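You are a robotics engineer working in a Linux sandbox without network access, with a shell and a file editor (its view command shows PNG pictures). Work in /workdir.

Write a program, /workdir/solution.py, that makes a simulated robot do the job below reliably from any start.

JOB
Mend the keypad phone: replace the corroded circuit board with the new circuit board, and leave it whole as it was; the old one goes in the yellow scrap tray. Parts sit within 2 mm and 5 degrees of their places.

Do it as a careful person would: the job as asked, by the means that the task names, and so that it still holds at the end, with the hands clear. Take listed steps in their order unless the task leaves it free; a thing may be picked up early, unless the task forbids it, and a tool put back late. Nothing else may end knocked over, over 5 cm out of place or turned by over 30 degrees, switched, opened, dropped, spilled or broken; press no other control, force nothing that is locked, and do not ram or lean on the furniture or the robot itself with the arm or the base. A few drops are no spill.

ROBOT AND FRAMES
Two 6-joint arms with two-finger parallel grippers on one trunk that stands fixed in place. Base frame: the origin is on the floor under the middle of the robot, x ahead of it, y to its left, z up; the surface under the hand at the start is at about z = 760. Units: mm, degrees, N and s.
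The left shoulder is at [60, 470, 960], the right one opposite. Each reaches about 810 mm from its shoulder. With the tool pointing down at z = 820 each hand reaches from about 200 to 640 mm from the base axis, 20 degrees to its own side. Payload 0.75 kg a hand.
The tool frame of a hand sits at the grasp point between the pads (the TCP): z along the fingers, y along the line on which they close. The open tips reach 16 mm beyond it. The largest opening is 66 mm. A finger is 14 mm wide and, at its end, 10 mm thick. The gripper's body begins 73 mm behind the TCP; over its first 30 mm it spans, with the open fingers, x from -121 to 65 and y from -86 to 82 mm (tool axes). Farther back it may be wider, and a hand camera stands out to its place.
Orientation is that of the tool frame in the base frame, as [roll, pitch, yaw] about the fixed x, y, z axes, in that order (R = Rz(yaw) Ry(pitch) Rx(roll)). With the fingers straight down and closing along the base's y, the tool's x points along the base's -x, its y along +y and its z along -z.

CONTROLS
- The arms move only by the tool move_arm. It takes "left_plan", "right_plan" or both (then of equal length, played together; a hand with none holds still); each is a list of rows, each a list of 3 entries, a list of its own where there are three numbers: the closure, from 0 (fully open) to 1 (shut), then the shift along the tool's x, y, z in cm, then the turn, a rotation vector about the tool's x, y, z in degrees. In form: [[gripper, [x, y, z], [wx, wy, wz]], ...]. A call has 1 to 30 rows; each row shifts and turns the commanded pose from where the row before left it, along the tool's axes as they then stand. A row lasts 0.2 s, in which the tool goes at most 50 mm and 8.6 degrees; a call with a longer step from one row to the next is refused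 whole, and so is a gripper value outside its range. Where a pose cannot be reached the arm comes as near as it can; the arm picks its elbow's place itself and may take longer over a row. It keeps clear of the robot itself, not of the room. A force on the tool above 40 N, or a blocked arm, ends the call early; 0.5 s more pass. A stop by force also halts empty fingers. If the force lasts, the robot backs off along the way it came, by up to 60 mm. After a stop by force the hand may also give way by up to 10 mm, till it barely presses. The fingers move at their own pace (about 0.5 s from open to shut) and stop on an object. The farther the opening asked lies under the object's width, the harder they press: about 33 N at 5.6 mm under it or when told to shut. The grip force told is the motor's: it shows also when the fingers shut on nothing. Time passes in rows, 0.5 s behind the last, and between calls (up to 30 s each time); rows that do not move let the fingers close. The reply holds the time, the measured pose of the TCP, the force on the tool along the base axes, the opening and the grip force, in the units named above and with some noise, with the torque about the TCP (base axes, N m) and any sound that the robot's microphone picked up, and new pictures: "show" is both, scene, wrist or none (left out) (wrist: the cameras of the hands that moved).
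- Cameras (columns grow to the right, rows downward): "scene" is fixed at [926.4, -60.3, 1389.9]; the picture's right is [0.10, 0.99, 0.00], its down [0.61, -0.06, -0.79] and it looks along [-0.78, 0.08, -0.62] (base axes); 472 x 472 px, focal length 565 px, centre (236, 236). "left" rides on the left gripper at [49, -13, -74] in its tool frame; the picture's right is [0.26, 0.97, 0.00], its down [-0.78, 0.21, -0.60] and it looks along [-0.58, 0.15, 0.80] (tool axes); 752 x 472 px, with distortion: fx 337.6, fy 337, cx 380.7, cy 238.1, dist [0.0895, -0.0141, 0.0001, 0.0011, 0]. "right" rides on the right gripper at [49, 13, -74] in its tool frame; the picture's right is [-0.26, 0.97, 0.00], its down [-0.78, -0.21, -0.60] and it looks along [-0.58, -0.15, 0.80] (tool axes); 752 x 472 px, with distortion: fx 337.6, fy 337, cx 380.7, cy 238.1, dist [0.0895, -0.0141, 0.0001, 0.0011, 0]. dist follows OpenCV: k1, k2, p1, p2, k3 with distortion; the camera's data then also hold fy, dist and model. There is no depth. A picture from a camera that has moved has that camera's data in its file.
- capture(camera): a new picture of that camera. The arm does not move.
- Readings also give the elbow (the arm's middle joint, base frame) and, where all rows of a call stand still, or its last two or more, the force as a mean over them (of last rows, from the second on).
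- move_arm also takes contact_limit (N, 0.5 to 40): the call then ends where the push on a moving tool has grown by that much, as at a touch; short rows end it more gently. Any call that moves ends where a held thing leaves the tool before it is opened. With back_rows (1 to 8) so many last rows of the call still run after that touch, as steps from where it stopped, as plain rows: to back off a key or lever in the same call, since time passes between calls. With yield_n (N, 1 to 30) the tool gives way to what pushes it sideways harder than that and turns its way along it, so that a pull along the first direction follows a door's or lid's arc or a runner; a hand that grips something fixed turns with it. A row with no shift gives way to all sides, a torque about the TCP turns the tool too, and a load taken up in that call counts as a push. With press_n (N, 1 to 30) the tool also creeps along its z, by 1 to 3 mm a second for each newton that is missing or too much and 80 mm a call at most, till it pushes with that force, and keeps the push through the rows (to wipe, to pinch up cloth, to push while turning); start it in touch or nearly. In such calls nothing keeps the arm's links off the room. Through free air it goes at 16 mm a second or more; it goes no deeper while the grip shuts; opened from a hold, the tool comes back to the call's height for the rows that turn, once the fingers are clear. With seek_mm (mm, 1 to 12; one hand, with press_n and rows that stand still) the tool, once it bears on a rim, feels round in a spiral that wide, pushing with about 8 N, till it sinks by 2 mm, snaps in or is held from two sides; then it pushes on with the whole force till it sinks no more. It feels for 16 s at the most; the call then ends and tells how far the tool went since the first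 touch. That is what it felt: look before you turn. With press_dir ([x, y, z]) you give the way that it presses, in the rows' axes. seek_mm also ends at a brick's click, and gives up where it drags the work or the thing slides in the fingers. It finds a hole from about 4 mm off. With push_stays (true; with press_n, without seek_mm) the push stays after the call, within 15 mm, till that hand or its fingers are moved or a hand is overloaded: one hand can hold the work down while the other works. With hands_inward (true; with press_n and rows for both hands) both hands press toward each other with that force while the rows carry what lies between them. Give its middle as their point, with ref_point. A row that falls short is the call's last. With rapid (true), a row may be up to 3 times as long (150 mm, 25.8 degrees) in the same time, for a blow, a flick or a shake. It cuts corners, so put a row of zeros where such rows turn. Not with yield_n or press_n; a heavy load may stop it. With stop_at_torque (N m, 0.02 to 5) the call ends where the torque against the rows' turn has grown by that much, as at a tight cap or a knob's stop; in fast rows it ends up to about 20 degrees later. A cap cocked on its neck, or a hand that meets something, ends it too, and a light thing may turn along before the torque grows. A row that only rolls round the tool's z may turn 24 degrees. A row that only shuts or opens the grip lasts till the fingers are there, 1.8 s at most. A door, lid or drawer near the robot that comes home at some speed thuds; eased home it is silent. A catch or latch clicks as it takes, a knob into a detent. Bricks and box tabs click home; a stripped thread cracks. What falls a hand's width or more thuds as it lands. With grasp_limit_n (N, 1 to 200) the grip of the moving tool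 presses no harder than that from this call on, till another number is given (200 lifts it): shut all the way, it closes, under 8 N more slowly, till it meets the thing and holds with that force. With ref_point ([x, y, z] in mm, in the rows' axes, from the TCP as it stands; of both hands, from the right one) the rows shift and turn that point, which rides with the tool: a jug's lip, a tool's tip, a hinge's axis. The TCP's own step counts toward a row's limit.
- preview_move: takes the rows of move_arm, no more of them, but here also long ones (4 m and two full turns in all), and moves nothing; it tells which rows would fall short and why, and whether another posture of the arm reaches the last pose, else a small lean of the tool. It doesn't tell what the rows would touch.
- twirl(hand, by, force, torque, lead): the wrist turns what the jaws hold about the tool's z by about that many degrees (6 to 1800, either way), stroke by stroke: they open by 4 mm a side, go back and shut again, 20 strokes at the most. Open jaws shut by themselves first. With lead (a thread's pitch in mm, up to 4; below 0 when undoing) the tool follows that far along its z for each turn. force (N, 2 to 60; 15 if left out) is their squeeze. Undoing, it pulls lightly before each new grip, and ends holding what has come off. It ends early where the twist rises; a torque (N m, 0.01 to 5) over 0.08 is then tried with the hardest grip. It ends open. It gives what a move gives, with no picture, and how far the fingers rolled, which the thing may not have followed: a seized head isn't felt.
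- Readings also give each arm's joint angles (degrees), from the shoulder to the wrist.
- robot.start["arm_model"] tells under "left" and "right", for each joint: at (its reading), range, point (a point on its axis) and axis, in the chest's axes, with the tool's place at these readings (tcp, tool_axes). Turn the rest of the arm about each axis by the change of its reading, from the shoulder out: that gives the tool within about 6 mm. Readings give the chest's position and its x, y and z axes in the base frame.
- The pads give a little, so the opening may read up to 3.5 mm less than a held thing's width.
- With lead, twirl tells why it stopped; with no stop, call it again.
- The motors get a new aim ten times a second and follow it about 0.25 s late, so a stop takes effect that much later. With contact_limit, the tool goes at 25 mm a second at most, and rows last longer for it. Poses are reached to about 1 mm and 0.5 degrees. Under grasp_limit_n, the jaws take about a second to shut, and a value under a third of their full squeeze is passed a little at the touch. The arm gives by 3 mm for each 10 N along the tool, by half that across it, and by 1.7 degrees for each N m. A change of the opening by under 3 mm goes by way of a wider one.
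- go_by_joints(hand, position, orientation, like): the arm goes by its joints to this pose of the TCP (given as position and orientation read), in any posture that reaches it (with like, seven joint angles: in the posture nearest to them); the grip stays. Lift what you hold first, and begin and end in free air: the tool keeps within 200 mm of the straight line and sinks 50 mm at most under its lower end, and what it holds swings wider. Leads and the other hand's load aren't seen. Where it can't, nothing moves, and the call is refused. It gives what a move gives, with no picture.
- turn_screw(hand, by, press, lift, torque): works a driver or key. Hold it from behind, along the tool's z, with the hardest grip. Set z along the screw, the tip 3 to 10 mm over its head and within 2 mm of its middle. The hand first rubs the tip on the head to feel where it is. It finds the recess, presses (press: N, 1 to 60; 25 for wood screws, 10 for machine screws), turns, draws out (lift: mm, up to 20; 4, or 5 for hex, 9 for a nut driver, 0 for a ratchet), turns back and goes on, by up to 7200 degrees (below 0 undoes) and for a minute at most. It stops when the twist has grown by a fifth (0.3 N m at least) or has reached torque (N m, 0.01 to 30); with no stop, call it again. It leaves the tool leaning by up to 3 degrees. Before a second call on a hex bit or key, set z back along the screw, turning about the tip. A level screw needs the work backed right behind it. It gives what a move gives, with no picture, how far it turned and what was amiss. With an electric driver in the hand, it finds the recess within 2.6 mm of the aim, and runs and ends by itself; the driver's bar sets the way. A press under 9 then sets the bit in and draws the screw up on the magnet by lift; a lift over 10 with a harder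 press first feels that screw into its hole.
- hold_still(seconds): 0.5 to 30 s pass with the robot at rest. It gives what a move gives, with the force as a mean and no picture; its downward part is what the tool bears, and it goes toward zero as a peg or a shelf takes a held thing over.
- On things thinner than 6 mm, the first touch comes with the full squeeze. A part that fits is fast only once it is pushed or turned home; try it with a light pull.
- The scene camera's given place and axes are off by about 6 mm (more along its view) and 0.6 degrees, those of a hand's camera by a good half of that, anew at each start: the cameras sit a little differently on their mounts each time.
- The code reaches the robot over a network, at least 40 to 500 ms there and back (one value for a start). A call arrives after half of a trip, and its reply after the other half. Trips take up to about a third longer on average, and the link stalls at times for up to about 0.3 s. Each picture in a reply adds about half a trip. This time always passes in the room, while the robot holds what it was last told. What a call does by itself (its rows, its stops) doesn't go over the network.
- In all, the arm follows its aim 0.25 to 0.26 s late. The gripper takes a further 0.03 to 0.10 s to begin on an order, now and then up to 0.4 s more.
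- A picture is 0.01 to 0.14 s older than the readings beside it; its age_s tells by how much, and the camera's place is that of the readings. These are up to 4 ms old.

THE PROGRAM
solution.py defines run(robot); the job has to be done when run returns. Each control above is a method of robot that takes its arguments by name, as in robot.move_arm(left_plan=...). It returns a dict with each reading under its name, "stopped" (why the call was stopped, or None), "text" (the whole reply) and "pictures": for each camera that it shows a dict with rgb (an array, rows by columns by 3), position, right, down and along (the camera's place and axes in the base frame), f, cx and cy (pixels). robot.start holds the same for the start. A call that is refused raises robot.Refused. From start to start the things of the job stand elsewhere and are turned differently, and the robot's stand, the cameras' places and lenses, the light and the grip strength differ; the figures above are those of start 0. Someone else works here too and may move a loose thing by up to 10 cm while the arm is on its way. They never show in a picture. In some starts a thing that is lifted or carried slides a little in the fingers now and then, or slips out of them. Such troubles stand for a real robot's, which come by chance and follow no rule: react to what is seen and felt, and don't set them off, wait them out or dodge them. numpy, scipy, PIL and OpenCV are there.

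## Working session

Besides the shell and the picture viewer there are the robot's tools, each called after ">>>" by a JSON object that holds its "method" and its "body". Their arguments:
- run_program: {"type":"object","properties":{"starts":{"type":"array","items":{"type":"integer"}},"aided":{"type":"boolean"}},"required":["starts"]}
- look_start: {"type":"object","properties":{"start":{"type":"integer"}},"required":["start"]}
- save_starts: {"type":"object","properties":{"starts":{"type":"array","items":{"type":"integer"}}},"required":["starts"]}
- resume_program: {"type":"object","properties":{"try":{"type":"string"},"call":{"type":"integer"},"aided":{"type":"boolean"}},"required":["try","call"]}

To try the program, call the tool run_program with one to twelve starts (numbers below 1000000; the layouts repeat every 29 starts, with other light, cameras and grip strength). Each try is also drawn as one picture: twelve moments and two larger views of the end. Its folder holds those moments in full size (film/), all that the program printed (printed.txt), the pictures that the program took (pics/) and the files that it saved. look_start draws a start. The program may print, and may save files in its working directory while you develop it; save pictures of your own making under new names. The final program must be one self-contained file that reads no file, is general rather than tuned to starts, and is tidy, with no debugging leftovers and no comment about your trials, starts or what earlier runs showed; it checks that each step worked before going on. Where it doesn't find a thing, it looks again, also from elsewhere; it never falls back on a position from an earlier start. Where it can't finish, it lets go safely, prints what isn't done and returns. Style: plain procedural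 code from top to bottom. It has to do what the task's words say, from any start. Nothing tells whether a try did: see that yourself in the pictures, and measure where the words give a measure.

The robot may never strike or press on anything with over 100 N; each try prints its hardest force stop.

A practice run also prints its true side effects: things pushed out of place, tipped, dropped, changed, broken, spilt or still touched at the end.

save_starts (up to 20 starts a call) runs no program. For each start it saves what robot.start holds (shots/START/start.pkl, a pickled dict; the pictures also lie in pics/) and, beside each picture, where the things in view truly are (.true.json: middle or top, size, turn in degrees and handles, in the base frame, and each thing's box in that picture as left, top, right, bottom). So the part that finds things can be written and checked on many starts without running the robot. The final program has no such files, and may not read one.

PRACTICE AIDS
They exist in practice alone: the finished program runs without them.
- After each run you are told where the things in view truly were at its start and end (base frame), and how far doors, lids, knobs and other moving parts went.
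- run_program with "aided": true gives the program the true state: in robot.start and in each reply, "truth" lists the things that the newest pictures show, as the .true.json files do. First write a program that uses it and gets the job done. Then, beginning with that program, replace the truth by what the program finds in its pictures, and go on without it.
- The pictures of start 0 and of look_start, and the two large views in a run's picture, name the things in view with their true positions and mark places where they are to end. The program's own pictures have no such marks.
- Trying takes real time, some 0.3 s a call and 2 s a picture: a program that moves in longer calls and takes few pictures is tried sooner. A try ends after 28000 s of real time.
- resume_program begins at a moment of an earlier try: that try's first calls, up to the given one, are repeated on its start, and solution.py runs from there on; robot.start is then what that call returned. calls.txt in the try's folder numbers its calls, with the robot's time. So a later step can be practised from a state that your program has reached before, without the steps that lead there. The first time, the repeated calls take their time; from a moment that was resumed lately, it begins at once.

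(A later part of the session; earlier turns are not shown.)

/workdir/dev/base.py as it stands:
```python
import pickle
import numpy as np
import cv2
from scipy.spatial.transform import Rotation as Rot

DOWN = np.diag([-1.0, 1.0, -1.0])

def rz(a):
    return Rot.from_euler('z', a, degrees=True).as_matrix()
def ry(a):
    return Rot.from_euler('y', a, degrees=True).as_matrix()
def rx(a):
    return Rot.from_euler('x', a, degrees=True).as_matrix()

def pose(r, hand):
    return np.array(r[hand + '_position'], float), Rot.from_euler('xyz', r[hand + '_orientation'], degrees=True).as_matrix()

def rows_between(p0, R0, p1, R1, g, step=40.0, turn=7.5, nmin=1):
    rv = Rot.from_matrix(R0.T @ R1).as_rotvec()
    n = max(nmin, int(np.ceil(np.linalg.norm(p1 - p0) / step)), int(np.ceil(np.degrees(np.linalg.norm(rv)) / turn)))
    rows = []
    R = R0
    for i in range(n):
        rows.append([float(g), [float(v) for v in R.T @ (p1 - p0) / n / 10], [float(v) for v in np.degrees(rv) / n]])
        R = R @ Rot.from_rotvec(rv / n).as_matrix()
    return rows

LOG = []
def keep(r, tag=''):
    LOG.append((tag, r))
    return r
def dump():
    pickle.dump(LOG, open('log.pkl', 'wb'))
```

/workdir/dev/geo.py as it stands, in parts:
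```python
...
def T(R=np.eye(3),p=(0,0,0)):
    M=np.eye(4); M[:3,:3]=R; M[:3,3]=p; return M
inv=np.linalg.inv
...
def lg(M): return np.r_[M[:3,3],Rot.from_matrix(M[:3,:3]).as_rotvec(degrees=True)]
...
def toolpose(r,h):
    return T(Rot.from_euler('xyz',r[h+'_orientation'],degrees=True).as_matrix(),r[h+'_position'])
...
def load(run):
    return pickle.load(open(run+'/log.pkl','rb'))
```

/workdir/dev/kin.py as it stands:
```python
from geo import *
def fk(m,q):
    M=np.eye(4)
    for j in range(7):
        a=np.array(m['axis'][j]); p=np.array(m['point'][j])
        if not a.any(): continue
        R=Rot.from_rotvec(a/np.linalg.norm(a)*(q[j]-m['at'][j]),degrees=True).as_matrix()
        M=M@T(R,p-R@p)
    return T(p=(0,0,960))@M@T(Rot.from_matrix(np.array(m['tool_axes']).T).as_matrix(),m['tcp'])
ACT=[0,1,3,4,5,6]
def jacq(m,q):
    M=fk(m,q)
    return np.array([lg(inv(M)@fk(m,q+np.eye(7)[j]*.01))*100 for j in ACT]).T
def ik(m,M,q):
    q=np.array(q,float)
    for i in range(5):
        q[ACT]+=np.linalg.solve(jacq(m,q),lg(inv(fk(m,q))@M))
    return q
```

```bash
cd /workdir; cat > tmp/t5.py <<'EOF'
import sys; sys.path.insert(0,'/workdir/dev')
from vis0 import *
from kin import *
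L=load('runs/005_start0')
m=L[0][1]['arm_model']['left']
for tag,r in L[2:]:
    h,p,R=tag
    q=np.array(r['left_joint angles']); M=toolpose(r,h)
    qm=ik(m,M,q); qc=ik(m,T(R,p),q)
    print((p-[330,-50,880]).round(0),lg(T(R)@inv(T(np.diag([-1,1,-1]))))[3:].round(0),'pos',(M[:3,3]-[330,-50,880]).round(1),'q',qm[ACT].round(1),'qc-q',(qc-qm)[ACT],np.array(r['left_ft_force']).round(0))
EOF
python3 tmp/t5.py | sed 's/  */ /g'
```

```text
[0. 0. 0.] [0. 0. 0.] pos [0.7 1.3 4.5] q [62.5 56.8 31.4 -0.3 91.3 62.7] qc-q [ 0.01 1.36 -1.79 0.31 0.93 -0.17] [-3. 7. -0.]
[0. 0. 0.] [0. 0. 0.] pos [0.8 1.1 4.4] q [62.5 56.9 31.2 -0.3 91.4 62.7] qc-q [ 0.01 1.24 -1.58 0.31 0.83 -0.17] [-2. 4. -0.]
[-4. 0. 0.] [0. 0. 0.] pos [-1.3 -0.4 3.7] q [62.8 57.1 31. -0.3 91.5 62.9] qc-q [ 0.11 0.02 0.67 0.31 -0.19 -0.08] [-1. 4. -0.]
[-8. 0. 0.] [0. 0. 0.] pos [-5.5 0. -3.3] q [63.1 57. 32.4 -0.3 90.8 63.2] qc-q [ 0.11 -0.87 1.06 0.31 -0.37 0.01] [ 1. -4. 1.]
[-12. 0. 0.] [0. 0. 0.] pos [-10.6 0.5 -9.4] q [63.6 57.1 33.4 -0.4 90.6 63.6] qc-q [ 0.01 -1.84 1.77 0.4 -0.96 -0.09] [ 3. -5. 1.]
[-16. 0. 0.] [0. 0. 0.] pos [-14.9 2.5 -14.2] q [63.9 56.4 35.7 -0.3 89.5 63.9] qc-q [ 0.09 -1.89 0.94 0.34 -0.66 -0.01] [ 3. -6. -0.]
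[-20. 0. 0.] [0. 0. 0.] pos [-18.8 3.3 -18.6] q [64.2 55.6 38.1 -0.3 88. 64.3] qc-q [ 0.12 -1.82 -0.06 0.38 0.17 0.01] [ 4. -8. 0.]
[-16. 0. 0.] [0. 0. 0.] pos [-16.5 0.1 -13.1] q [64.1 56.5 35.3 -0.3 89.5 64.3] qc-q [-0.17 -1.97 1.31 0.38 -0.59 -0.38] [-2. 2. -2.]
[-12. 0. 0.] [0. 0. 0.] pos [-12.3 -1.5 -2.6] q [63.8 56.2 33.9 -0.3 90.1 64. ] qc-q [-0.2 -0.88 1.21 0.31 -0.51 -0.4 ] [-2. 5. -0.]
[-8. 0. 0.] [0. 0. 0.] pos [-7.5 -0.5 4.6] q [63.3 55.7 33.5 -0.3 90.3 63.6] qc-q [-0.09 0.49 -0.08 0.31 0.08 -0.38] [-3. 7. -0.]
[-4. 0. 0.] [0. 0. 0.] pos [-4. -1.4 5.3] q [63.1 56.9 31. -0.3 91.6 63.3] qc-q [-0.17 0.17 0.68 0.31 -0.36 -0.46] [-4. 7. -1.]
[0. 0. 0.] [0. 0. 0.] pos [-0.7 0.1 4.4] q [62.7 57. 31. -0.3 91.5 63. ] qc-q [-0.16 1.13 -1.36 0.31 0.73 -0.45] [-4. 7. -1.]
[4. 0. 0.] [0. 0. 0.] pos [3.3 0.2 4.2] q [62.4 58. 29.1 -0.3 92.5 62.6] qc-q [-0.16 1.28 -1.71 0.31 0.92 -0.44] [-3. 6. -0.]
[8. 0. 0.] [0. 0. 0.] pos [7.8 0.1 5.5] q [62. 59.5 25.8 -0.3 94.2 62.2] qc-q [-0.12 1.13 -1.18 0.3 0.55 -0.39] [-2. 5. -1.]
[12. 0. 0.] [0. 0. 0.] pos [12. 0.2 4.7] q [61.6 61. 23. -0.3 95.5 61.9] qc-q [-0.09 1.39 -1.85 0.3 0.96 -0.46] [-2. 5. 0.]
[16. 0. 0.] [0. 0. 0.] pos [18.1 -0.3 3.5] q [61.1 65.7 14. -0.3 99.9 61.4] qc-q [ 0.06 -0.39 1.45 0.3 -0.56 -0.28] [-2. 3. 0.]
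[20. 0. 0.] [0. 0. 0.] pos [19.9 1. 2.8] q [60.9 64. 17.4 -0.2 98. 61.1] qc-q [ -0.04 19.47 -38.68 0.25 19.8 -0.29] [-1. 1. 1.]
[0. 0. 0.] [0. 0. 0.] pos [ 1.3 4.1 -20.7] q [62.3 60.7 28.6 -0.2 93. 62.4] qc-q [ 0.21 -2.56 1.04 0.26 -0.71 0.13] [ 4. -7. 0.]
[ 0. -4. 0.] [0. 0. 0.] pos [ 0.9 -2.6 2.9] q [62.7 59.6 26.2 -0.3 94. 62.6] qc-q [ 0.02 0.94 -1.3 0.36 0.54 0.05] [-2. 5. -1.]
[ 0. -8. 0.] [0. 0. 0.] pos [ 2.1 -6.9 5.1] q [62.8 63.5 18. -0.5 98.1 62.9] qc-q [ 0.06 0.87 -0.76 0.49 0.25 -0.06] [-2. 2. -1.]
[ 0. -12. 0.] [0. 0. 0.] pos [ 2. -7. 5.1] q [62.9 63.6 17.9 -0.5 98.2 62.9] qc-q [ 0.23 4893.33 -9880.51 1.12 4987.54 3.63] [-1. 4. 1.]
[ 0. -16. 0.] [0. 0. 0.] pos [ 1.8 -7.7 4.8] q [62.9 63.9 17.4 -0.4 98.3 63. ] qc-q [ 0.37 12.67 -24.37 0.45 12.15 0.24] [-1. 3. 0.]
[ 0. -20. 0.] [0. 0. 0.] pos [ 1.3 -8.6 5.8] q [ 63. 65.8 13.3 -0.4 100.5 63. ] qc-q [ 0.45 6.83 -12.29 0.45 5.91 0.34] [-0. 2. 0.]
[ 0. -16. 0.] [0. 0. 0.] pos [ -0.2 -3.3 -20.5] q [62.8 64. 21.9 -0.2 95.9 62.8] qc-q [ 0.46 6.61 -17.03 0.24 8.63 0.39] [ 3. -5. 0.]
[ 0. -12. 0.] [0. 0. 0.] pos [ -3.1 0.3 -18.2] q [62.9 60.5 28.5 -0.3 92.8 63.1] qc-q [ 0.16 8.61 -20.61 0.32 10.26 -0.01] [ 3. -8. -1.]
[ 0. -8. 0.] [0. 0. 0.] pos [ -1.9 3.7 -19.2] q [62.7 59. 31.5 -0.3 91.2 62.8] qc-q [ 0.24 5.35 -14.27 0.33 7.18 0.06] [ 3. -7. -0.]
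[ 0. -4. 0.] [0. 0. 0.] pos [ -4.2 9.3 -19.1] q [62.6 56.1 37.3 -0.4 88.4 62.8] qc-q [ 0.09 4.43 -12.33 0.42 6.21 -0.12] [ 4. -8. -0.]
[0. 0. 0.] [0. 0. 0.] pos [ -3.7 11.6 -18.4] q [62.5 55.3 38.6 -0.4 87.8 62.7] qc-q [ 0.06 2.8 -8.98 0.42 4.49 -0.16] [ 4. -8. -0.]
[0. 4. 0.] [0. 0. 0.] pos [ -2.3 15.6 -18.7] q [62.2 54.2 40.9 -0.4 86.7 62.4] qc-q [ 0.18 2.01 -7.48 0.43 3.78 -0.04] [ 4. -7. -1.]
[0. 8. 0.] [0. 0. 0.] pos [ -2.3 19.7 -19.3] q [62. 52.9 43.5 -0.4 85.4 62.2] qc-q [ 0.19 1.65 -6.9 0.44 3.55 -0.04] [ 4. -7. 0.]
[ 0. 12. 0.] [0. 0. 0.] pos [ -3. 24.3 -17.5] q [61.8 51.4 46.1 -0.4 84.3 62. ] qc-q [ 0.16 1.73 -6.69 0.45 3.27 -0.08] [ 3. -7. -1.]
[ 0. 16. 0.] [0. 0. 0.] pos [ -2.1 27.9 -18.3] q [61.6 50.4 48. -0.4 83.2 61.8] qc-q [ 0.24 1.32 -6.05 0.41 3.13 -0. ] [ 3. -5. 0.]
[ 0. 20. 0.] [0. 0. 0.] pos [ -2.9 31.3 -18.2] q [61.5 49.5 49.7 -0.3 82.5 61.7] qc-q [ 0.16 0.96 -5.35 0.37 2.65 -0.09] [ 4. -7. -0.]
[0. 0. 0.] [0. 0. 0.] pos [ 0.4 10.6 3.5] q [62.2 53. 38.8 -0.3 87.8 62.3] qc-q [ 0.4 5.09 -9.19 0.35 4.51 0.19] [-3. 6. -0.]
[ 0. 0. -4.] [0. 0. 0.] pos [0.5 9.2 1. ] q [62.2 53.5 38.5 -0.3 87.6 62.4] qc-q [ 0.36 4.58 -7.93 0.3 3.84 0.15] [1. 0. 1.]
[ 0. 0. -8.] [0. 0. 0.] pos [ 0.8 8.3 -1.4] q [62.2 53.4 39. -0.2 86.8 62.2] qc-q [ 0.36 4.57 -7.6 0.25 3.84 0.26] [ 1. -1. 1.]
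[ 0. 0. -12.] [0. 0. 0.] pos [ 1.5 9.1 -3.1] q [62.1 53.3 39.7 -0.3 86.3 62.2] qc-q [ 0.43 4.74 -7.5 0.34 3.61 0.32] [ 0. -1. 1.]
[ 0. 0. -16.] [0. 0. 0.] pos [-0.4 8.4 -9.5] q [62.3 53.3 40.8 -0.3 85.1 62.4] qc-q [ 0.23 4.72 -7.9 0.34 4.04 0.11] [ 1. -1. 1.]
[ 0. 0. -20.] [0. 0. 0.] pos [ 0.9 6.8 -12.4] q [62.3 54.2 39.7 -0.3 85.3 62.4] qc-q [ 0.27 3.9 -6.13 0.34 3.08 0.15] [ 2. -1. 1.]
[ 0. 0. -16.] [0. 0. 0.] pos [-0.9 8. -6. ] q [62.4 54.1 38.7 -0.3 87. 62.4] qc-q [ 0.18 3.96 -5.76 0.31 2.08 0.07] [-2. 6. -0.]
[ 0. 0. -12.] [0. 0. 0.] pos [ 1.1 8.1 -0.8] q [62.2 54.3 37.3 -0.4 88.2 62.3] qc-q [ 0.33 3.73 -5.11 0.4 1.7 0.22] [-3. 6. -1.]
[ 0. 0. -8.] [0. 0. 0.] pos [0.8 7.6 3.2] q [62.2 54.4 36.2 -0.3 89.1 62.3] qc-q [ 0.31 3.57 -4.8 0.31 1.5 0.21] [-3. 6. -1.]
[ 0. 0. -4.] [0. 0. 0.] pos [0. 8.9 5.4] q [62.3 53.9 36.8 -0.3 89.1 62.3] qc-q [ 0.28 4.16 -6.26 0.35 2.29 0.18] [-2. 5. -1.]
[0. 0. 0.] [0. 0. 0.] pos [0.2 8.6 7.7] q [62.3 54.2 35.8 -0.4 89.9 62.3] qc-q [ 0.27 3.94 -6.18 0.4 2.33 0.17] [-2. 5. -1.]
[0. 0. 4.] [0. 0. 0.] pos [0. 7.9 9.8] q [62.3 54.4 34.9 -0.4 90.6 62.4] qc-q [ 0.22 3.81 -6.29 0.4 2.58 0.13] [-2. 7. -1.]
[0. 0. 8.] [0. 0. 0.] pos [-1.8 8.8 13.8] q [62.4 53.8 35.3 -0.2 90.9 62.3] qc-q [ 0.17 4.55 -7.73 0.22 3.18 0.17] [-3. 5. -1.]
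[ 0. 0. 12.] [0. 0. 0.] pos [-1.3 8.5 17.3] q [62.4 54.3 33.8 -0.2 92. 62.3] qc-q [ 0.18 4.35 -7.44 0.27 3.01 0.19] [-4. 4. -1.]
[ 0. 0. 16.] [0. 0. 0.] pos [-1.5 8.9 19.3] q [62.4 54.6 32.7 -0.3 93.1 62.3] qc-q [ 0.16 4.28 -7.7 0.32 3.03 0.18] [-2. 2. -1.]
[ 0. 0. 20.] [0. 0. 0.] pos [-2.3 10.6 20.5] q [62.4 53.9 34. -0.3 92.7 62.3] qc-q [ 0.16 5.41 -10.45 0.37 4.55 0.17] [-2. 2. -1.]
[0. 0. 0.] [0. 0. 0.] pos [-1.9 10.4 2.4] q [62.3 54.4 36.5 -0.2 90. 62.4] qc-q [ 0.21 3.75 -6.82 0.28 2.32 0.11] [ 3. -5. 1.]
[0. 0. 0.] [-1. 0. 0.] pos [-2.2 9.2 -7.4] q [62.3 54.6 37.8 0.1 88.1 62.4] qc-q [ 0.08 1.8 -4.9 0.43 1.63 -0.01] [ 4. -7. 0.]
[0. 0. 0.] [-2. 0. 0.] pos [ -3.9 10.6 -10.3] q [62.2 53.2 41.1 0.7 85.8 62.3] qc-q [ 0.04 1.73 -5.28 0.31 1.68 -0.14] [ 3. -6. -0.]
[0. 0. 0.] [-3. 0. 0.] pos [ -3.4 10.2 -10.7] q [62.1 52.3 43. 0.8 83.9 62.2] qc-q [-0.04 1.37 -4.64 0.63 1.45 -0.25] [ 4. -8. -0.]
[0. 0. 0.] [-4. 0. 0.] pos [ -4.2 10.7 -12.4] q [62. 51.1 45.7 1.4 81.6 62. ] qc-q [-0.06 1.38 -4.94 0.55 1.71 -0.35] [ 3. -7. -0.]
[0. 0. 0.] [-3. 0. 0.] pos [-3.3 12.6 -7.9] q [61.8 50.7 45.4 1.4 82.4 61.5] qc-q [ 0.28 2.9 -7.03 0.06 2.92 0.45] [-1. 2. -2.]
[0. 0. 0.] [-2. 0. 0.] pos [-1.6 10.2 0.4] q [61.9 51.4 42.5 1.1 84.6 61.5] qc-q [ 0.37 3.53 -6.69 -0.1 2.88 0.62] [-2. 4. -1.]
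[0. 0. 0.] [-1. 0. 0.] pos [-0.2 11.1 11.1] q [61.9 51.2 41. 0.6 86.4 61.7] qc-q [ 0.53 5.27 -8.03 -0.12 3.38 0.67] [-4. 5. -1.]
[0. 0. 0.] [0. 0. 0.] pos [ 0.2 11.4 11.2] q [62. 52.9 37.6 0. 89.3 62. ] qc-q [ 0.54 5.22 -7.96 -0.01 2.97 0.54] [-3. 5. -1.]
[0. 0. 0.] [1. 0. 0.] pos [ 0.3 10.7 11.3] q [62.3 54.1 35.4 -0.6 91. 62.2] qc-q [ 0.45 6.1 -9.73 0.17 4.17 0.43] [-3. 7. -1.]
[0. 0. 0.] [2. 0. 0.] pos [ 0.3 11. 11.2] q [62.4 55.3 32.9 -0.9 93. 62.2] qc-q [ 0.51 7.69 -12.94 0.04 5.84 0.52] [-3. 7. -2.]
[0. 0. 0.] [3. 0. 0.] pos [ 0. 10. 11.9] q [62.5 57.3 28.9 -1.1 95.8 62.3] qc-q [ 0.52 21.69 -41.1 -0.32 20.09 0.09] [-3. 6. -1.]
[0. 0. 0.] [4. 0. 0.] pos [-0.1 10. 12.2] q [62.8 60.3 23.1 -1.9 99.8 62.1] qc-q [ 0.41 6.49 -10.42 0.07 4.3 0.59] [-3. 6. -0.]
[0. 0. 0.] [0. 0. 0.] pos [ -1.8 10.5 -10.9] q [62.4 56.4 35. -0.4 90.6 62.2] qc-q [ 0.15 1.68 -5.39 0.49 1.7 0.26] [ 4. -6. 0.]
[0. 0. 0.] [ 0. -1. 0.] pos [-1.2 10.4 -9.9] q [62.5 55.6 36.5 -1. 89.3 62.3] qc-q [ 0.31 1.63 -5.07 0.16 1.62 0.46] [ 5. -7. 0.]
[0. 0. 0.] [ 0. -2. 0.] pos [-0.9 10.4 -9.7] q [62.8 54.9 37.7 -1.9 88.3 62.7] qc-q [ 0.33 1.44 -4.64 0.15 1.39 0.44] [ 4. -7. -0.]
[0. 0. 0.] [ 0. -3. 0.] pos [ -0.5 11.6 -10. ] q [63. 54.1 39.3 -2.5 87.2 62.7] qc-q [ 0.52 1.5 -4.79 -0.12 1.36 0.78] [ 3. -8. 1.]
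[0. 0. 0.] [ 0. -4. 0.] pos [-0.2 11.3 -9.8] q [63.3 53.5 40.5 -3.6 86.1 63.2] qc-q [ 0.47 1.37 -4.51 0.04 1.3 0.68] [ 3. -8. -0.]
[0. 0. 0.] [ 0. -3. 0.] pos [-1.2 10.2 -8.4] q [63.2 53.9 39.6 -3. 86.8 63.3] qc-q [ 0.24 1.77 -5.02 0.32 1.74 0.17] [-1. 1. -1.]
[0. 0. 0.] [ 0. -2. 0.] pos [-2.8 11.7 -5.4] q [63.1 53.1 40.4 -2.3 86.8 63.1] qc-q [ 0.07 3.28 -7.37 0.59 2.94 0.01] [-2. 3. -1.]
[0. 0. 0.] [ 0. -1. 0.] pos [-2.6 8.5 0.1] q [62.9 53.5 38.6 -1.3 87.7 63. ] qc-q [-0. 3.71 -7.16 0.45 3.23 -0.17] [-2. 5. -1.]
[0. 0. 0.] [0. 0. 0.] pos [-2. 9.4 5.1] q [62.5 53.6 37.5 -0.4 89. 62.4] qc-q [ 0.1 4.55 -7.85 0.45 3.31 0.09] [-2. 6. -0.]
[0. 0. 0.] [0. 1. 0.] pos [-3.4 7.7 12. ] q [62.4 53.9 35.6 0.4 90.5 62.4] qc-q [-0.12 5.24 -7.89 0.53 3.15 -0.17] [-4. 5. -1.]
[0. 0. 0.] [0. 2. 0.] pos [-2.4 8.8 12.7] q [61.9 54.5 34.3 1.4 91.7 62.1] qc-q [ 0.05 5.79 -8.86 0.44 3.52 -0.04] [-3. 6. -1.]
[0. 0. 0.] [0. 3. 0.] pos [ 0.1 7.6 11.6] q [61.5 56.3 31. 2.1 93.6 61.9] qc-q [ 0.16 5.37 -8.28 0.62 3.47 0.04] [-4. 7. -0.]
[0. 0. 0.] [0. 4. 0.] pos [-0.1 7.6 12.1] q [61.1 57.2 29.1 3.2 95. 61.3] qc-q [ 0.22 6.2 -9.87 0.42 4.2 0.49] [-4. 6. -2.]
[0. 0. 0.] [0. 0. 0.] pos [ -0.9 11.1 -13. ] q [62.1 56.6 35.2 0.2 90.4 62. ] qc-q [ 0.47 1.54 -5.51 -0.13 1.87 0.49] [ 4. -8. 0.]
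[0. 0. 0.] [ 0. 0. -1.] pos [ -3.3 10.2 -11.1] q [62.5 56.2 35.6 -0.3 90.2 61.7] qc-q [ 0.05 1.95 -5.94 0.37 2.04 -0.25] [ 3. -8. -0.]
[0. 0. 0.] [ 0. 0. -2.] pos [ -3.4 10.3 -11.6] q [62.5 55.6 36.7 -0.3 89.3 60.8] qc-q [ 0.05 2.5 -7.09 0.34 2.95 -0.25] [ 2. -4. -2.]
[0. 0. 0.] [ 0. 0. -3.] pos [ -3.4 10.3 -10.9] q [62.5 55.3 37.1 -0.2 89. 59.7] qc-q [ 0.08 2.78 -7.5 0.27 3.26 -0.22] [-1. 0. -2.]
[0. 0. 0.] [ 0. 0. -4.] pos [-3.1 11.9 -8.5] q [62.4 55.1 37.2 -0.3 89.4 58.7] qc-q [ 0.16 3.04 -7.56 0.32 2.83 -0.23] [-0. 2. -2.]
[0. 0. 0.] [ 0. 0. -3.] pos [-3.8 12.2 -7.1] q [62.4 54.6 37.8 -0.3 89.1 59.2] qc-q [ 0.11 3.51 -8.2 0.34 3.14 0.31] [ 0. 1. -1.]
[0. 0. 0.] [ 0. 0. -2.] pos [-3.7 12. -6.7] q [62.4 54.7 37.6 -0.3 89.3 60.2] qc-q [ 0.12 3.42 -7.94 0.31 2.97 0.32] [ 0. -2. 1.]
[0. 0. 0.] [ 0. 0. -1.] pos [-2.9 10.4 -6. ] q [62.5 55.2 36.5 -0.4 89.7 61. ] qc-q [ 0.08 2.93 -6.85 0.41 2.55 0.48] [ 2. -2. -1.]
[0. 0. 0.] [0. 0. 0.] pos [-2.8 10.1 -6.1] q [62.4 55.1 36.6 -0.2 89.5 62.1] qc-q [ 0.14 2.98 -6.96 0.21 2.74 0.45] [ 3. -6. 1.]
[0. 0. 0.] [0. 0. 1.] pos [-2.6 9.9 -6.2] q [62.4 55.3 36.3 -0.3 89.7 62.7] qc-q [ 0.11 2.79 -6.62 0.33 2.53 0.81] [ 3. -7. 0.]
[0. 0. 0.] [0. 0. 2.] pos [-0.7 10.3 -6.6] q [62.3 55.4 36.3 -0.3 89.6 63.9] qc-q [ 0.29 2.74 -6.61 0.35 2.7 0.59] [ 3. -7. 0.]
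[0. 0. 0.] [0. 0. 3.] pos [ -2.7 11.1 -10.3] q [62.4 55.3 37.2 -0.2 89.1 65. ] qc-q [ 0.18 2.85 -7.52 0.27 3.14 0.48] [ 4. -6. -0.]
[0. 0. 0.] [0. 0. 4.] pos [-2.5 12.1 -8.3] q [62.3 55. 37.4 -0.3 89.3 66. ] qc-q [ 0.2 3.14 -7.7 0.38 2.98 0.5 ] [-1. 1. -1.]
[0. 0. 0.] [0. 0. 0.] pos [-3.5 12.4 -8. ] q [62.4 54.4 38.3 -0.2 88.7 62.5] qc-q [ 0.16 3.68 -8.69 0.29 3.58 -0.04] [-1. 1. -1.]
[ 0. 0. 10.] [0. 0. 0.] pos [0.7 2.3 9.6] q [62.5 59.2 25.6 -0.2 96. 62.5] qc-q [ 0.1 -0.75 1.39 0.19 -1.44 0.02] [-3. 5. -1.]
[ 0. 0. 40.] [0. 0. 0.] pos [-1.3 1.9 29.7] q [ 62.6 61.8 16.6 -0.2 102.4 62.7] qc-q [-0.09 1.86 -5.69 0.19 3.02 -0.15] [-2. 3. -1.]
[0. 0. 0.] [0. 0. 0.] pos [ -3.2 3.8 -24.6] q [62.7 60.2 30.4 -0.1 92. 62.6] qc-q [-0.16 -2.04 -0.74 0.17 0.28 -0.14] [ 3. -5. -0.]
```

```bash
cd /workdir; cat > dev/e2.py <<'EOF'
def run(robot):
    r = keep(robot.start, 'start')
    cmd = {h: pose(r, h) for h in ('left', 'right')}
    def go(h, p, R, g=0, show='none', wait=1, **k):
        p = np.array(p, float)
        rows = rows_between(*cmd[h], p, R, g, **k) + [[g, [0, 0, 0], [0, 0, 0]]] * wait
        r = keep(robot.move_arm(**{h + '_plan': rows}, show=show), (h, p, R))
        cmd[h] = (p, R)
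        return r
    go('left', [300, 300, 1050], DOWN)
    H = 'right'
    c = np.array([335., -50, 860])
    go(H, c, DOWN, show='wrist')
    keep(robot.hold_still(seconds=2), (H, c, DOWN))
    keep(robot.hold_still(seconds=10), (H, c, DOWN))
    for ax in range(3):
        for d in [-4, -8, -12, -16, -20, -16, -12, -8, -4, 0, 4, 8, 12, 16, 20, 0]:
            go(H, c + np.eye(3)[ax] * d, DOWN, show='wrist' if d in (-20, 20) else 'none', wait=0)
    for f in (rx, rz):
        for d in [-1, -2, -3, -4, -3, -2, -1, 0, 1, 2, 3, 4, 0]:
            go(H, c, f(d) @ DOWN, show='wrist' if d in (-4, 4) else 'none', wait=0)
    dump()
EOF
cat dev/base.py dev/e2.py > solution.py
```

```text
(no output)
```

>>> {"method": "run_program", "body": {"starts": [0]}}

```text
start 0: the program ran to its end; ended at 111 s after 78 calls; force stops 0; side effects: none; picture: runs/006_start0/film.png
truly, at the start (base frame, mm): new circuit board middle [463.0, 187.0, 765.0], turned 151.0 degrees; inner frame middle [350.0, -50.0, 792.0], turned -90.0 degrees; blue back cover middle [350.0, -50.0, 798.0], turned -90.0 degrees; yellow scrap tray top [350.0, -215.0, 764.0], turned -90.0 degrees; board rest middle [431.0, 101.0, 765.0], turned -63.0 degrees; keypad phone holder middle [350.0, -50.0, 774.0], turned -90.0 degrees; yellow scrap tray middle [350.0, -215.0, 771.0], turned -90.0 degrees; spare battery middle [565.0, -110.0, 763.0], turned -90.0 degrees; charging plug middle [423.0, -380.0, 763.0], turned -90.0 degrees; spare battery middle [565.0, -175.0, 763.0], turned -90.0 degrees; spare battery middle [565.0, -240.0, 763.0], turned -90.0 degrees; phone with a flat battery middle [550.0, -310.0, 764.0], turned 90.0 degrees
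truly, at the end (base frame, mm): new circuit board middle [463.0, 187.0, 765.0], turned 151.0 degrees; inner frame middle [350.0, -50.0, 792.0], turned -90.0 degrees; blue back cover middle [350.0, -50.0, 798.0], turned -90.0 degrees; yellow scrap tray top [350.0, -215.0, 764.0], turned -90.0 degrees; keypad phone holder middle [350.0, -50.0, 774.0], turned -90.0 degrees; yellow scrap tray middle [350.0, -215.0, 771.0], turned -90.0 degrees; board rest middle [431.0, 101.0, 765.0], turned -63.0 degrees; spare battery middle [565.0, -110.0, 763.0], turned -90.0 degrees; spare battery middle [565.0, -175.0, 763.0], turned -90.0 degrees; spare battery middle [565.0, -240.0, 763.0], turned -90.0 degrees; phone with a flat battery middle [550.0, -310.0, 764.0], turned 90.0 degrees; charging plug middle [423.0, -380.0, 763.0], turned -90.0 degrees; charging cable middle [391.0, -463.0, 763.0]
```

```bash
cd /workdir; cat > tmp/t5.py <<'EOF'
import sys; sys.path.insert(0,'/workdir/dev')
from vis0 import *
from kin import *
L=load('runs/006_start0')
m=L[0][1]['arm_model']['right']
c=np.array([335,-50,860])
for tag,r in L[2:]:
    h,p,R=tag
    q=np.array(r[h+'_joint angles']); M=toolpose(r,h)
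    qm=ik(m,M,q); qc=ik(m,T(R,p),q)
    f=lambda v,k=1: ' '.join(f'{x:.{k}f}' for x in v)
    print(f(p-c,0),f(lg(T(R)@inv(T(np.diag([-1,1,-1]))))[3:],0),'|',f(M[:3,3]-c),'|q',f(q[ACT]),'|qc-q',f((qc-q)[ACT]),'|',f((qm-q)[ACT][1:3]))
EOF
python3 tmp/t5.py
```

```text
0 0 0 0 0 0 | 1.4 -3.6 3.9 |q 56.4 34.8 76.5 -0.2 68.9 56.4 |qc-q 0.4 0.8 -0.6 0.2 -0.3 0.3 | 0.1 -0.3
0 0 0 0 0 0 | 2.4 -3.5 5.4 |q 56.5 34.9 76.3 -0.2 68.9 56.4 |qc-q 0.3 0.7 -0.4 0.2 -0.3 0.3 | -0.1 -0.2
0 0 0 0 0 0 | 2.9 -1.9 3.3 |q 56.6 35.1 76.0 -0.2 68.9 56.4 |qc-q 0.2 0.5 -0.1 0.2 -0.3 0.3 | 0.1 -0.1
-4 0 0 0 0 0 | 0.7 -1.1 2.3 |q 56.8 35.1 76.1 -0.2 68.7 56.7 |qc-q 0.4 0.0 0.6 0.2 -0.5 0.4 | 0.1 0.0
-8 0 0 0 0 0 | -6.4 -2.8 -1.4 |q 57.2 35.1 77.0 -0.2 68.3 57.2 |qc-q 0.3 -0.4 0.4 0.2 -0.4 0.3 | -0.3 0.5
-12 0 0 0 0 0 | -8.4 -2.0 -5.3 |q 57.7 35.1 77.7 -0.2 68.0 57.7 |qc-q 0.2 -0.8 0.4 0.2 -0.4 0.2 | 0.2 -0.2
-16 0 0 0 0 0 | -13.5 -1.2 -6.5 |q 58.1 35.0 78.2 -0.2 67.8 58.1 |qc-q 0.2 -1.1 0.6 0.2 -0.5 0.2 | 0.2 -0.3
-20 0 0 0 0 0 | -17.2 -3.3 -9.2 |q 58.5 35.0 78.8 -0.2 67.5 58.4 |qc-q 0.2 -1.5 0.7 0.2 -0.5 0.3 | -0.1 0.2
-16 0 0 0 0 0 | -16.9 -3.5 -9.1 |q 58.4 35.0 78.8 -0.2 67.5 58.5 |qc-q -0.1 -1.1 0.0 0.2 -0.2 -0.2 | -0.1 0.3
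-12 0 0 0 0 0 | -13.6 -2.4 -7.5 |q 58.0 35.0 78.5 -0.2 67.6 58.0 |qc-q -0.1 -0.7 -0.4 0.2 -0.0 -0.1 | 0.0 -0.1
-8 0 0 0 0 0 | -8.6 -1.5 -3.8 |q 57.6 35.0 77.6 -0.2 68.0 57.7 |qc-q -0.1 -0.3 -0.2 0.2 -0.1 -0.2 | 0.0 0.1
-4 0 0 0 0 0 | -4.3 -0.2 1.6 |q 57.3 35.0 76.7 -0.3 68.4 57.3 |qc-q -0.1 0.1 -0.0 0.3 -0.2 -0.2 | -0.1 -0.0
0 0 0 0 0 0 | -1.4 0.3 2.3 |q 57.0 35.1 76.0 -0.3 68.7 57.0 |qc-q -0.2 0.5 -0.1 0.3 -0.1 -0.3 | -0.0 0.3
4 0 0 0 0 0 | 3.0 0.8 3.7 |q 56.6 35.6 75.2 -0.3 69.0 56.6 |qc-q -0.2 0.4 -0.1 0.3 -0.1 -0.3 | -0.0 -0.1
8 0 0 0 0 0 | 6.8 1.9 3.5 |q 56.3 36.2 74.2 -0.3 69.4 56.3 |qc-q -0.3 0.2 0.2 0.3 -0.1 -0.3 | -0.0 -0.1
12 0 0 0 0 0 | 10.9 1.0 3.8 |q 55.9 36.6 73.5 -0.3 69.7 56.0 |qc-q -0.3 0.3 0.1 0.3 -0.1 -0.4 | -0.1 -0.0
16 0 0 0 0 0 | 14.5 1.4 2.6 |q 55.5 37.0 72.7 -0.3 70.1 55.6 |qc-q -0.2 0.3 0.0 0.3 -0.1 -0.4 | 0.0 0.0
20 0 0 0 0 0 | 20.7 1.9 1.5 |q 55.0 37.7 71.6 -0.3 70.5 55.1 |qc-q -0.1 0.1 0.3 0.3 -0.1 -0.2 | 0.2 -0.2
0 0 0 0 0 0 | 1.1 -2.5 -13.8 |q 56.6 37.7 74.9 -0.3 69.2 56.5 |qc-q 0.2 -2.1 1.0 0.3 -0.6 0.2 | -0.1 0.2
0 -4 0 0 0 0 | -1.0 -5.4 -12.7 |q 56.6 37.0 76.2 -0.3 68.7 56.6 |qc-q -0.1 -2.1 0.9 0.3 -0.6 -0.1 | -0.1 -0.1
0 -8 0 0 0 0 | -1.1 -9.2 -13.0 |q 56.4 36.3 77.4 -0.3 68.1 56.4 |qc-q -0.1 -2.0 0.8 0.3 -0.5 -0.2 | -0.1 0.1
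0 -12 0 0 0 0 | -0.3 -11.7 -13.8 |q 56.2 35.9 78.1 -0.3 67.8 56.3 |qc-q -0.2 -2.2 1.2 0.3 -0.7 -0.3 | 0.1 -0.0
0 -16 0 0 0 0 | -0.2 -14.9 -12.9 |q 55.9 35.1 79.4 -0.3 67.3 56.0 |qc-q -0.2 -2.0 1.0 0.3 -0.7 -0.3 | 0.2 -0.4
0 -20 0 0 0 0 | -1.1 -20.1 -13.4 |q 55.7 34.6 80.5 -0.3 66.8 55.8 |qc-q -0.2 -2.2 1.0 0.3 -0.7 -0.4 | -0.1 0.1
0 -16 0 0 0 0 | -0.4 -19.8 -11.2 |q 55.7 34.5 80.3 -0.3 66.8 55.8 |qc-q 0.0 -1.4 0.1 0.3 -0.2 -0.1 | -0.1 0.0
0 -12 0 0 0 0 | 0.3 -14.8 -7.6 |q 55.9 34.5 79.2 -0.3 67.3 55.9 |qc-q 0.1 -0.8 0.1 0.3 -0.2 0.1 | -0.0 0.2
0 -8 0 0 0 0 | 1.5 -9.5 -0.9 |q 56.1 34.5 78.1 -0.3 67.8 56.1 |qc-q 0.2 -0.2 0.1 0.3 -0.2 0.1 | -0.0 -0.1
0 -4 0 0 0 0 | 0.7 -5.1 3.9 |q 56.4 34.6 77.0 -0.3 68.2 56.4 |qc-q 0.1 0.3 0.1 0.3 -0.1 0.1 | -0.2 0.3
0 0 0 0 0 0 | 1.7 -1.0 4.2 |q 56.6 35.1 75.9 -0.3 68.7 56.6 |qc-q 0.2 0.5 0.0 0.3 -0.1 0.1 | -0.0 -0.0
0 4 0 0 0 0 | 4.0 3.2 2.7 |q 56.7 36.0 74.6 -0.3 69.3 56.7 |qc-q 0.3 0.2 0.1 0.3 -0.2 0.3 | 0.2 -0.4
0 8 0 0 0 0 | 2.5 7.2 3.3 |q 57.0 36.6 73.4 -0.3 69.8 56.9 |qc-q 0.3 0.3 0.1 0.3 -0.2 0.3 | 0.1 -0.1
0 12 0 0 0 0 | 2.4 9.5 4.3 |q 57.3 37.2 72.3 -0.3 70.3 57.3 |qc-q 0.2 0.3 0.0 0.3 -0.1 0.2 | -0.3 0.3
0 16 0 0 0 0 | 3.6 14.5 2.8 |q 57.6 37.9 71.0 -0.3 70.9 57.6 |qc-q 0.1 0.3 0.1 0.3 -0.2 0.1 | 0.1 -0.2
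0 20 0 0 0 0 | 3.1 18.1 3.5 |q 57.7 38.6 69.8 -0.3 71.4 57.7 |qc-q 0.3 0.3 0.0 0.3 -0.1 0.2 | -0.1 0.0
0 0 0 0 0 0 | -0.8 -1.8 -15.6 |q 56.8 37.7 75.2 -0.3 69.0 56.8 |qc-q -0.0 -2.1 0.7 0.3 -0.4 -0.1 | 0.0 0.0
0 0 -4 0 0 0 | -1.3 -3.2 -16.0 |q 56.8 37.5 75.7 -0.3 68.4 56.8 |qc-q -0.0 -1.6 0.5 0.3 -0.4 -0.1 | -0.2 0.3
0 0 -8 0 0 0 | -0.1 -2.8 -19.2 |q 56.8 37.5 76.2 -0.3 67.6 56.8 |qc-q -0.0 -1.3 0.2 0.3 -0.2 -0.1 | -0.0 0.2
0 0 -12 0 0 0 | 0.5 -1.9 -18.2 |q 56.8 37.5 76.3 -0.3 67.2 56.8 |qc-q -0.0 -1.0 0.4 0.3 -0.3 -0.1 | -0.1 0.1
0 0 -16 0 0 0 | 1.2 -0.7 -20.3 |q 56.8 37.5 76.6 -0.3 66.6 56.8 |qc-q -0.0 -0.7 0.3 0.3 -0.3 -0.1 | 0.1 -0.1
0 0 -20 0 0 0 | 1.0 -1.2 -21.5 |q 56.8 37.5 77.0 -0.3 66.0 56.8 |qc-q -0.0 -0.3 0.1 0.3 -0.3 -0.1 | -0.0 -0.1
0 0 -16 0 0 0 | 0.8 -2.8 -21.7 |q 56.7 37.5 77.0 -0.3 66.2 56.8 |qc-q 0.1 -0.7 -0.1 0.3 0.1 -0.1 | -0.2 0.2
0 0 -12 0 0 0 | 0.3 -3.8 -21.9 |q 56.7 37.4 77.0 -0.3 66.8 56.8 |qc-q 0.1 -0.9 -0.3 0.3 0.1 -0.1 | 0.1 -0.1
0 0 -8 0 0 0 | -0.9 -4.6 -21.7 |q 56.7 37.4 76.8 -0.3 67.3 56.8 |qc-q 0.1 -1.2 -0.4 0.3 0.1 -0.1 | 0.0 0.2
0 0 -4 0 0 0 | -2.0 -5.7 -20.2 |q 56.7 37.4 76.7 -0.3 67.9 56.8 |qc-q 0.1 -1.5 -0.5 0.3 0.1 -0.1 | -0.1 0.2
0 0 0 0 0 0 | -2.9 -7.2 -18.8 |q 56.7 37.4 76.5 -0.3 68.4 56.8 |qc-q 0.1 -1.8 -0.6 0.3 0.2 -0.1 | -0.2 0.4
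0 0 4 0 0 0 | -2.5 -5.6 -14.7 |q 56.7 37.1 76.1 -0.3 69.1 56.8 |qc-q 0.1 -1.8 -0.5 0.3 0.1 -0.1 | 0.0 0.0
0 0 8 0 0 0 | -2.0 -5.6 -10.3 |q 56.7 36.8 75.8 -0.3 69.6 56.8 |qc-q 0.1 -1.8 -0.5 0.3 0.1 -0.1 | -0.1 0.1
0 0 12 0 0 0 | -0.7 -5.5 -7.4 |q 56.7 36.6 75.5 -0.3 70.2 56.8 |qc-q 0.1 -1.9 -0.5 0.3 0.1 -0.1 | 0.0 0.0
0 0 16 0 0 0 | -0.8 -4.6 -2.2 |q 56.7 36.4 74.8 -0.3 71.1 56.8 |qc-q 0.1 -2.0 -0.1 0.3 -0.2 -0.1 | 0.1 -0.0
0 0 20 0 0 0 | -0.6 -4.7 1.1 |q 56.7 36.2 74.6 -0.3 71.5 56.8 |qc-q 0.1 -2.1 -0.2 0.3 0.0 -0.1 | 0.0 -0.1
0 0 0 0 0 0 | 1.2 -1.2 -3.6 |q 56.8 36.1 75.4 -0.3 69.1 56.8 |qc-q -0.0 -0.5 0.5 0.3 -0.5 -0.1 | 0.1 0.1
0 0 0 -1 0 0 | -0.6 -2.0 -2.5 |q 57.0 36.1 75.5 -0.8 69.6 57.1 |qc-q -0.0 0.0 -0.6 0.3 0.3 0.0 | 0.1 -0.1
0 0 0 -2 0 0 | 0.9 -1.1 2.3 |q 57.0 36.1 74.3 -0.9 71.0 57.2 |qc-q 0.2 0.6 -0.4 -0.2 0.2 0.3 | 0.2 -0.2
0 0 0 -3 0 0 | 0.4 -1.6 4.2 |q 57.3 36.5 73.5 -1.7 72.0 57.8 |qc-q 0.1 0.8 -0.7 0.0 0.5 0.1 | -0.1 0.1
0 0 0 -4 0 0 | 1.6 -1.4 3.3 |q 57.6 37.4 71.9 -2.3 73.8 58.2 |qc-q 0.0 0.5 -0.1 0.1 -0.0 0.1 | 0.0 0.1
0 0 0 -3 0 0 | 1.6 2.1 6.6 |q 57.6 37.5 71.2 -2.2 74.0 58.2 |qc-q -0.2 -0.2 1.6 0.5 -1.5 -0.3 | 0.1 -0.3
0 0 0 -2 0 0 | -0.4 3.7 2.6 |q 57.6 37.5 71.9 -1.7 72.9 58.1 |qc-q -0.4 -0.8 2.0 0.6 -1.7 -0.6 | -0.1 0.1
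0 0 0 -1 0 0 | -0.2 3.0 -2.5 |q 57.3 37.5 72.8 -1.1 71.6 57.8 |qc-q -0.3 -1.4 2.1 0.6 -1.7 -0.7 | -0.1 0.3
0 0 0 0 0 0 | -0.1 2.5 -6.9 |q 56.9 37.5 73.8 -0.3 70.3 57.1 |qc-q -0.1 -1.9 2.1 0.3 -1.7 -0.4 | 0.0 -0.0
0 0 0 1 0 0 | -0.1 1.8 -8.7 |q 56.8 37.2 74.9 0.4 69.0 56.7 |qc-q -0.2 -2.2 2.0 0.2 -1.7 -0.4 | 0.0 -0.2
0 0 0 2 0 0 | -0.2 2.0 -7.0 |q 56.6 36.5 75.9 0.6 67.8 56.5 |qc-q -0.3 -2.0 2.0 0.7 -1.8 -0.7 | -0.0 -0.2
0 0 0 3 0 0 | 0.1 2.1 -6.9 |q 56.4 36.1 76.5 1.3 66.9 56.0 |qc-q -0.3 -2.2 2.4 0.6 -2.2 -0.7 | -0.1 -0.0
0 0 0 4 0 0 | -0.4 2.3 -6.9 |q 56.2 35.6 77.4 2.0 65.8 55.5 |qc-q -0.3 -2.2 2.5 0.5 -2.3 -0.7 | 0.1 -0.2
0 0 0 0 0 0 | 2.6 1.7 7.0 |q 56.6 35.4 74.7 0.1 69.8 56.6 |qc-q 0.2 0.2 1.2 -0.1 -1.2 0.1 | 0.0 -0.0
0 0 0 0 0 -1 | 2.2 1.3 9.2 |q 56.7 35.4 74.4 -0.1 70.2 57.5 |qc-q 0.1 0.2 1.5 0.1 -1.6 0.2 | -0.1 0.1
0 0 0 0 0 -2 | 2.0 1.7 9.4 |q 56.7 35.4 74.2 -0.1 70.4 58.5 |qc-q 0.1 0.2 1.7 0.1 -1.8 0.2 | -0.0 0.1
0 0 0 0 0 -3 | 2.0 1.7 9.3 |q 56.7 35.4 74.2 -0.1 70.4 59.2 |qc-q 0.1 0.2 1.7 0.1 -1.8 0.5 | -0.1 0.2
0 0 0 0 0 -4 | 2.1 1.8 9.3 |q 56.7 35.5 74.2 -0.1 70.4 60.4 |qc-q 0.1 0.1 1.7 0.1 -1.8 0.3 | -0.1 0.1
0 0 0 0 0 -3 | 2.2 2.0 9.3 |q 56.7 35.5 74.2 -0.1 70.3 60.1 |qc-q 0.1 0.1 1.7 0.1 -1.7 -0.4 | -0.2 0.2
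0 0 0 0 0 -2 | 2.4 2.3 9.6 |q 56.7 35.5 74.2 -0.1 70.2 59.0 |qc-q 0.1 0.1 1.7 0.1 -1.6 -0.3 | -0.1 0.1
0 0 0 0 0 -1 | 1.9 1.7 8.2 |q 56.7 35.5 74.4 -0.1 69.9 58.2 |qc-q 0.1 0.1 1.5 0.1 -1.3 -0.5 | -0.1 0.2
0 0 0 0 0 0 | 1.8 1.6 7.9 |q 56.7 35.5 74.5 -0.1 69.9 57.0 |qc-q 0.1 0.1 1.4 0.1 -1.3 -0.3 | -0.2 0.3
0 0 0 0 0 1 | 1.6 1.6 7.8 |q 56.7 35.5 74.5 -0.1 69.8 56.1 |qc-q 0.1 0.1 1.4 0.1 -1.2 -0.4 | -0.2 0.3
0 0 0 0 0 2 | 2.3 2.9 8.1 |q 56.7 35.5 74.5 -0.1 69.8 54.8 |qc-q 0.1 0.1 1.4 0.1 -1.2 -0.1 | 0.0 -0.2
0 0 0 0 0 3 | 2.2 2.9 8.1 |q 56.7 35.5 74.5 -0.1 69.8 54.1 |qc-q 0.1 0.1 1.4 0.1 -1.2 -0.4 | 0.1 -0.3
0 0 0 0 0 4 | 2.2 3.0 8.0 |q 56.7 35.5 74.5 -0.1 69.8 53.1 |qc-q 0.1 0.1 1.4 0.1 -1.2 -0.4 | 0.1 -0.3
0 0 0 0 0 0 | 2.2 3.0 7.9 |q 56.7 35.5 74.5 -0.1 69.9 56.6 |qc-q 0.1 0.1 1.4 0.1 -1.3 0.1 | 0.2 -0.4
```

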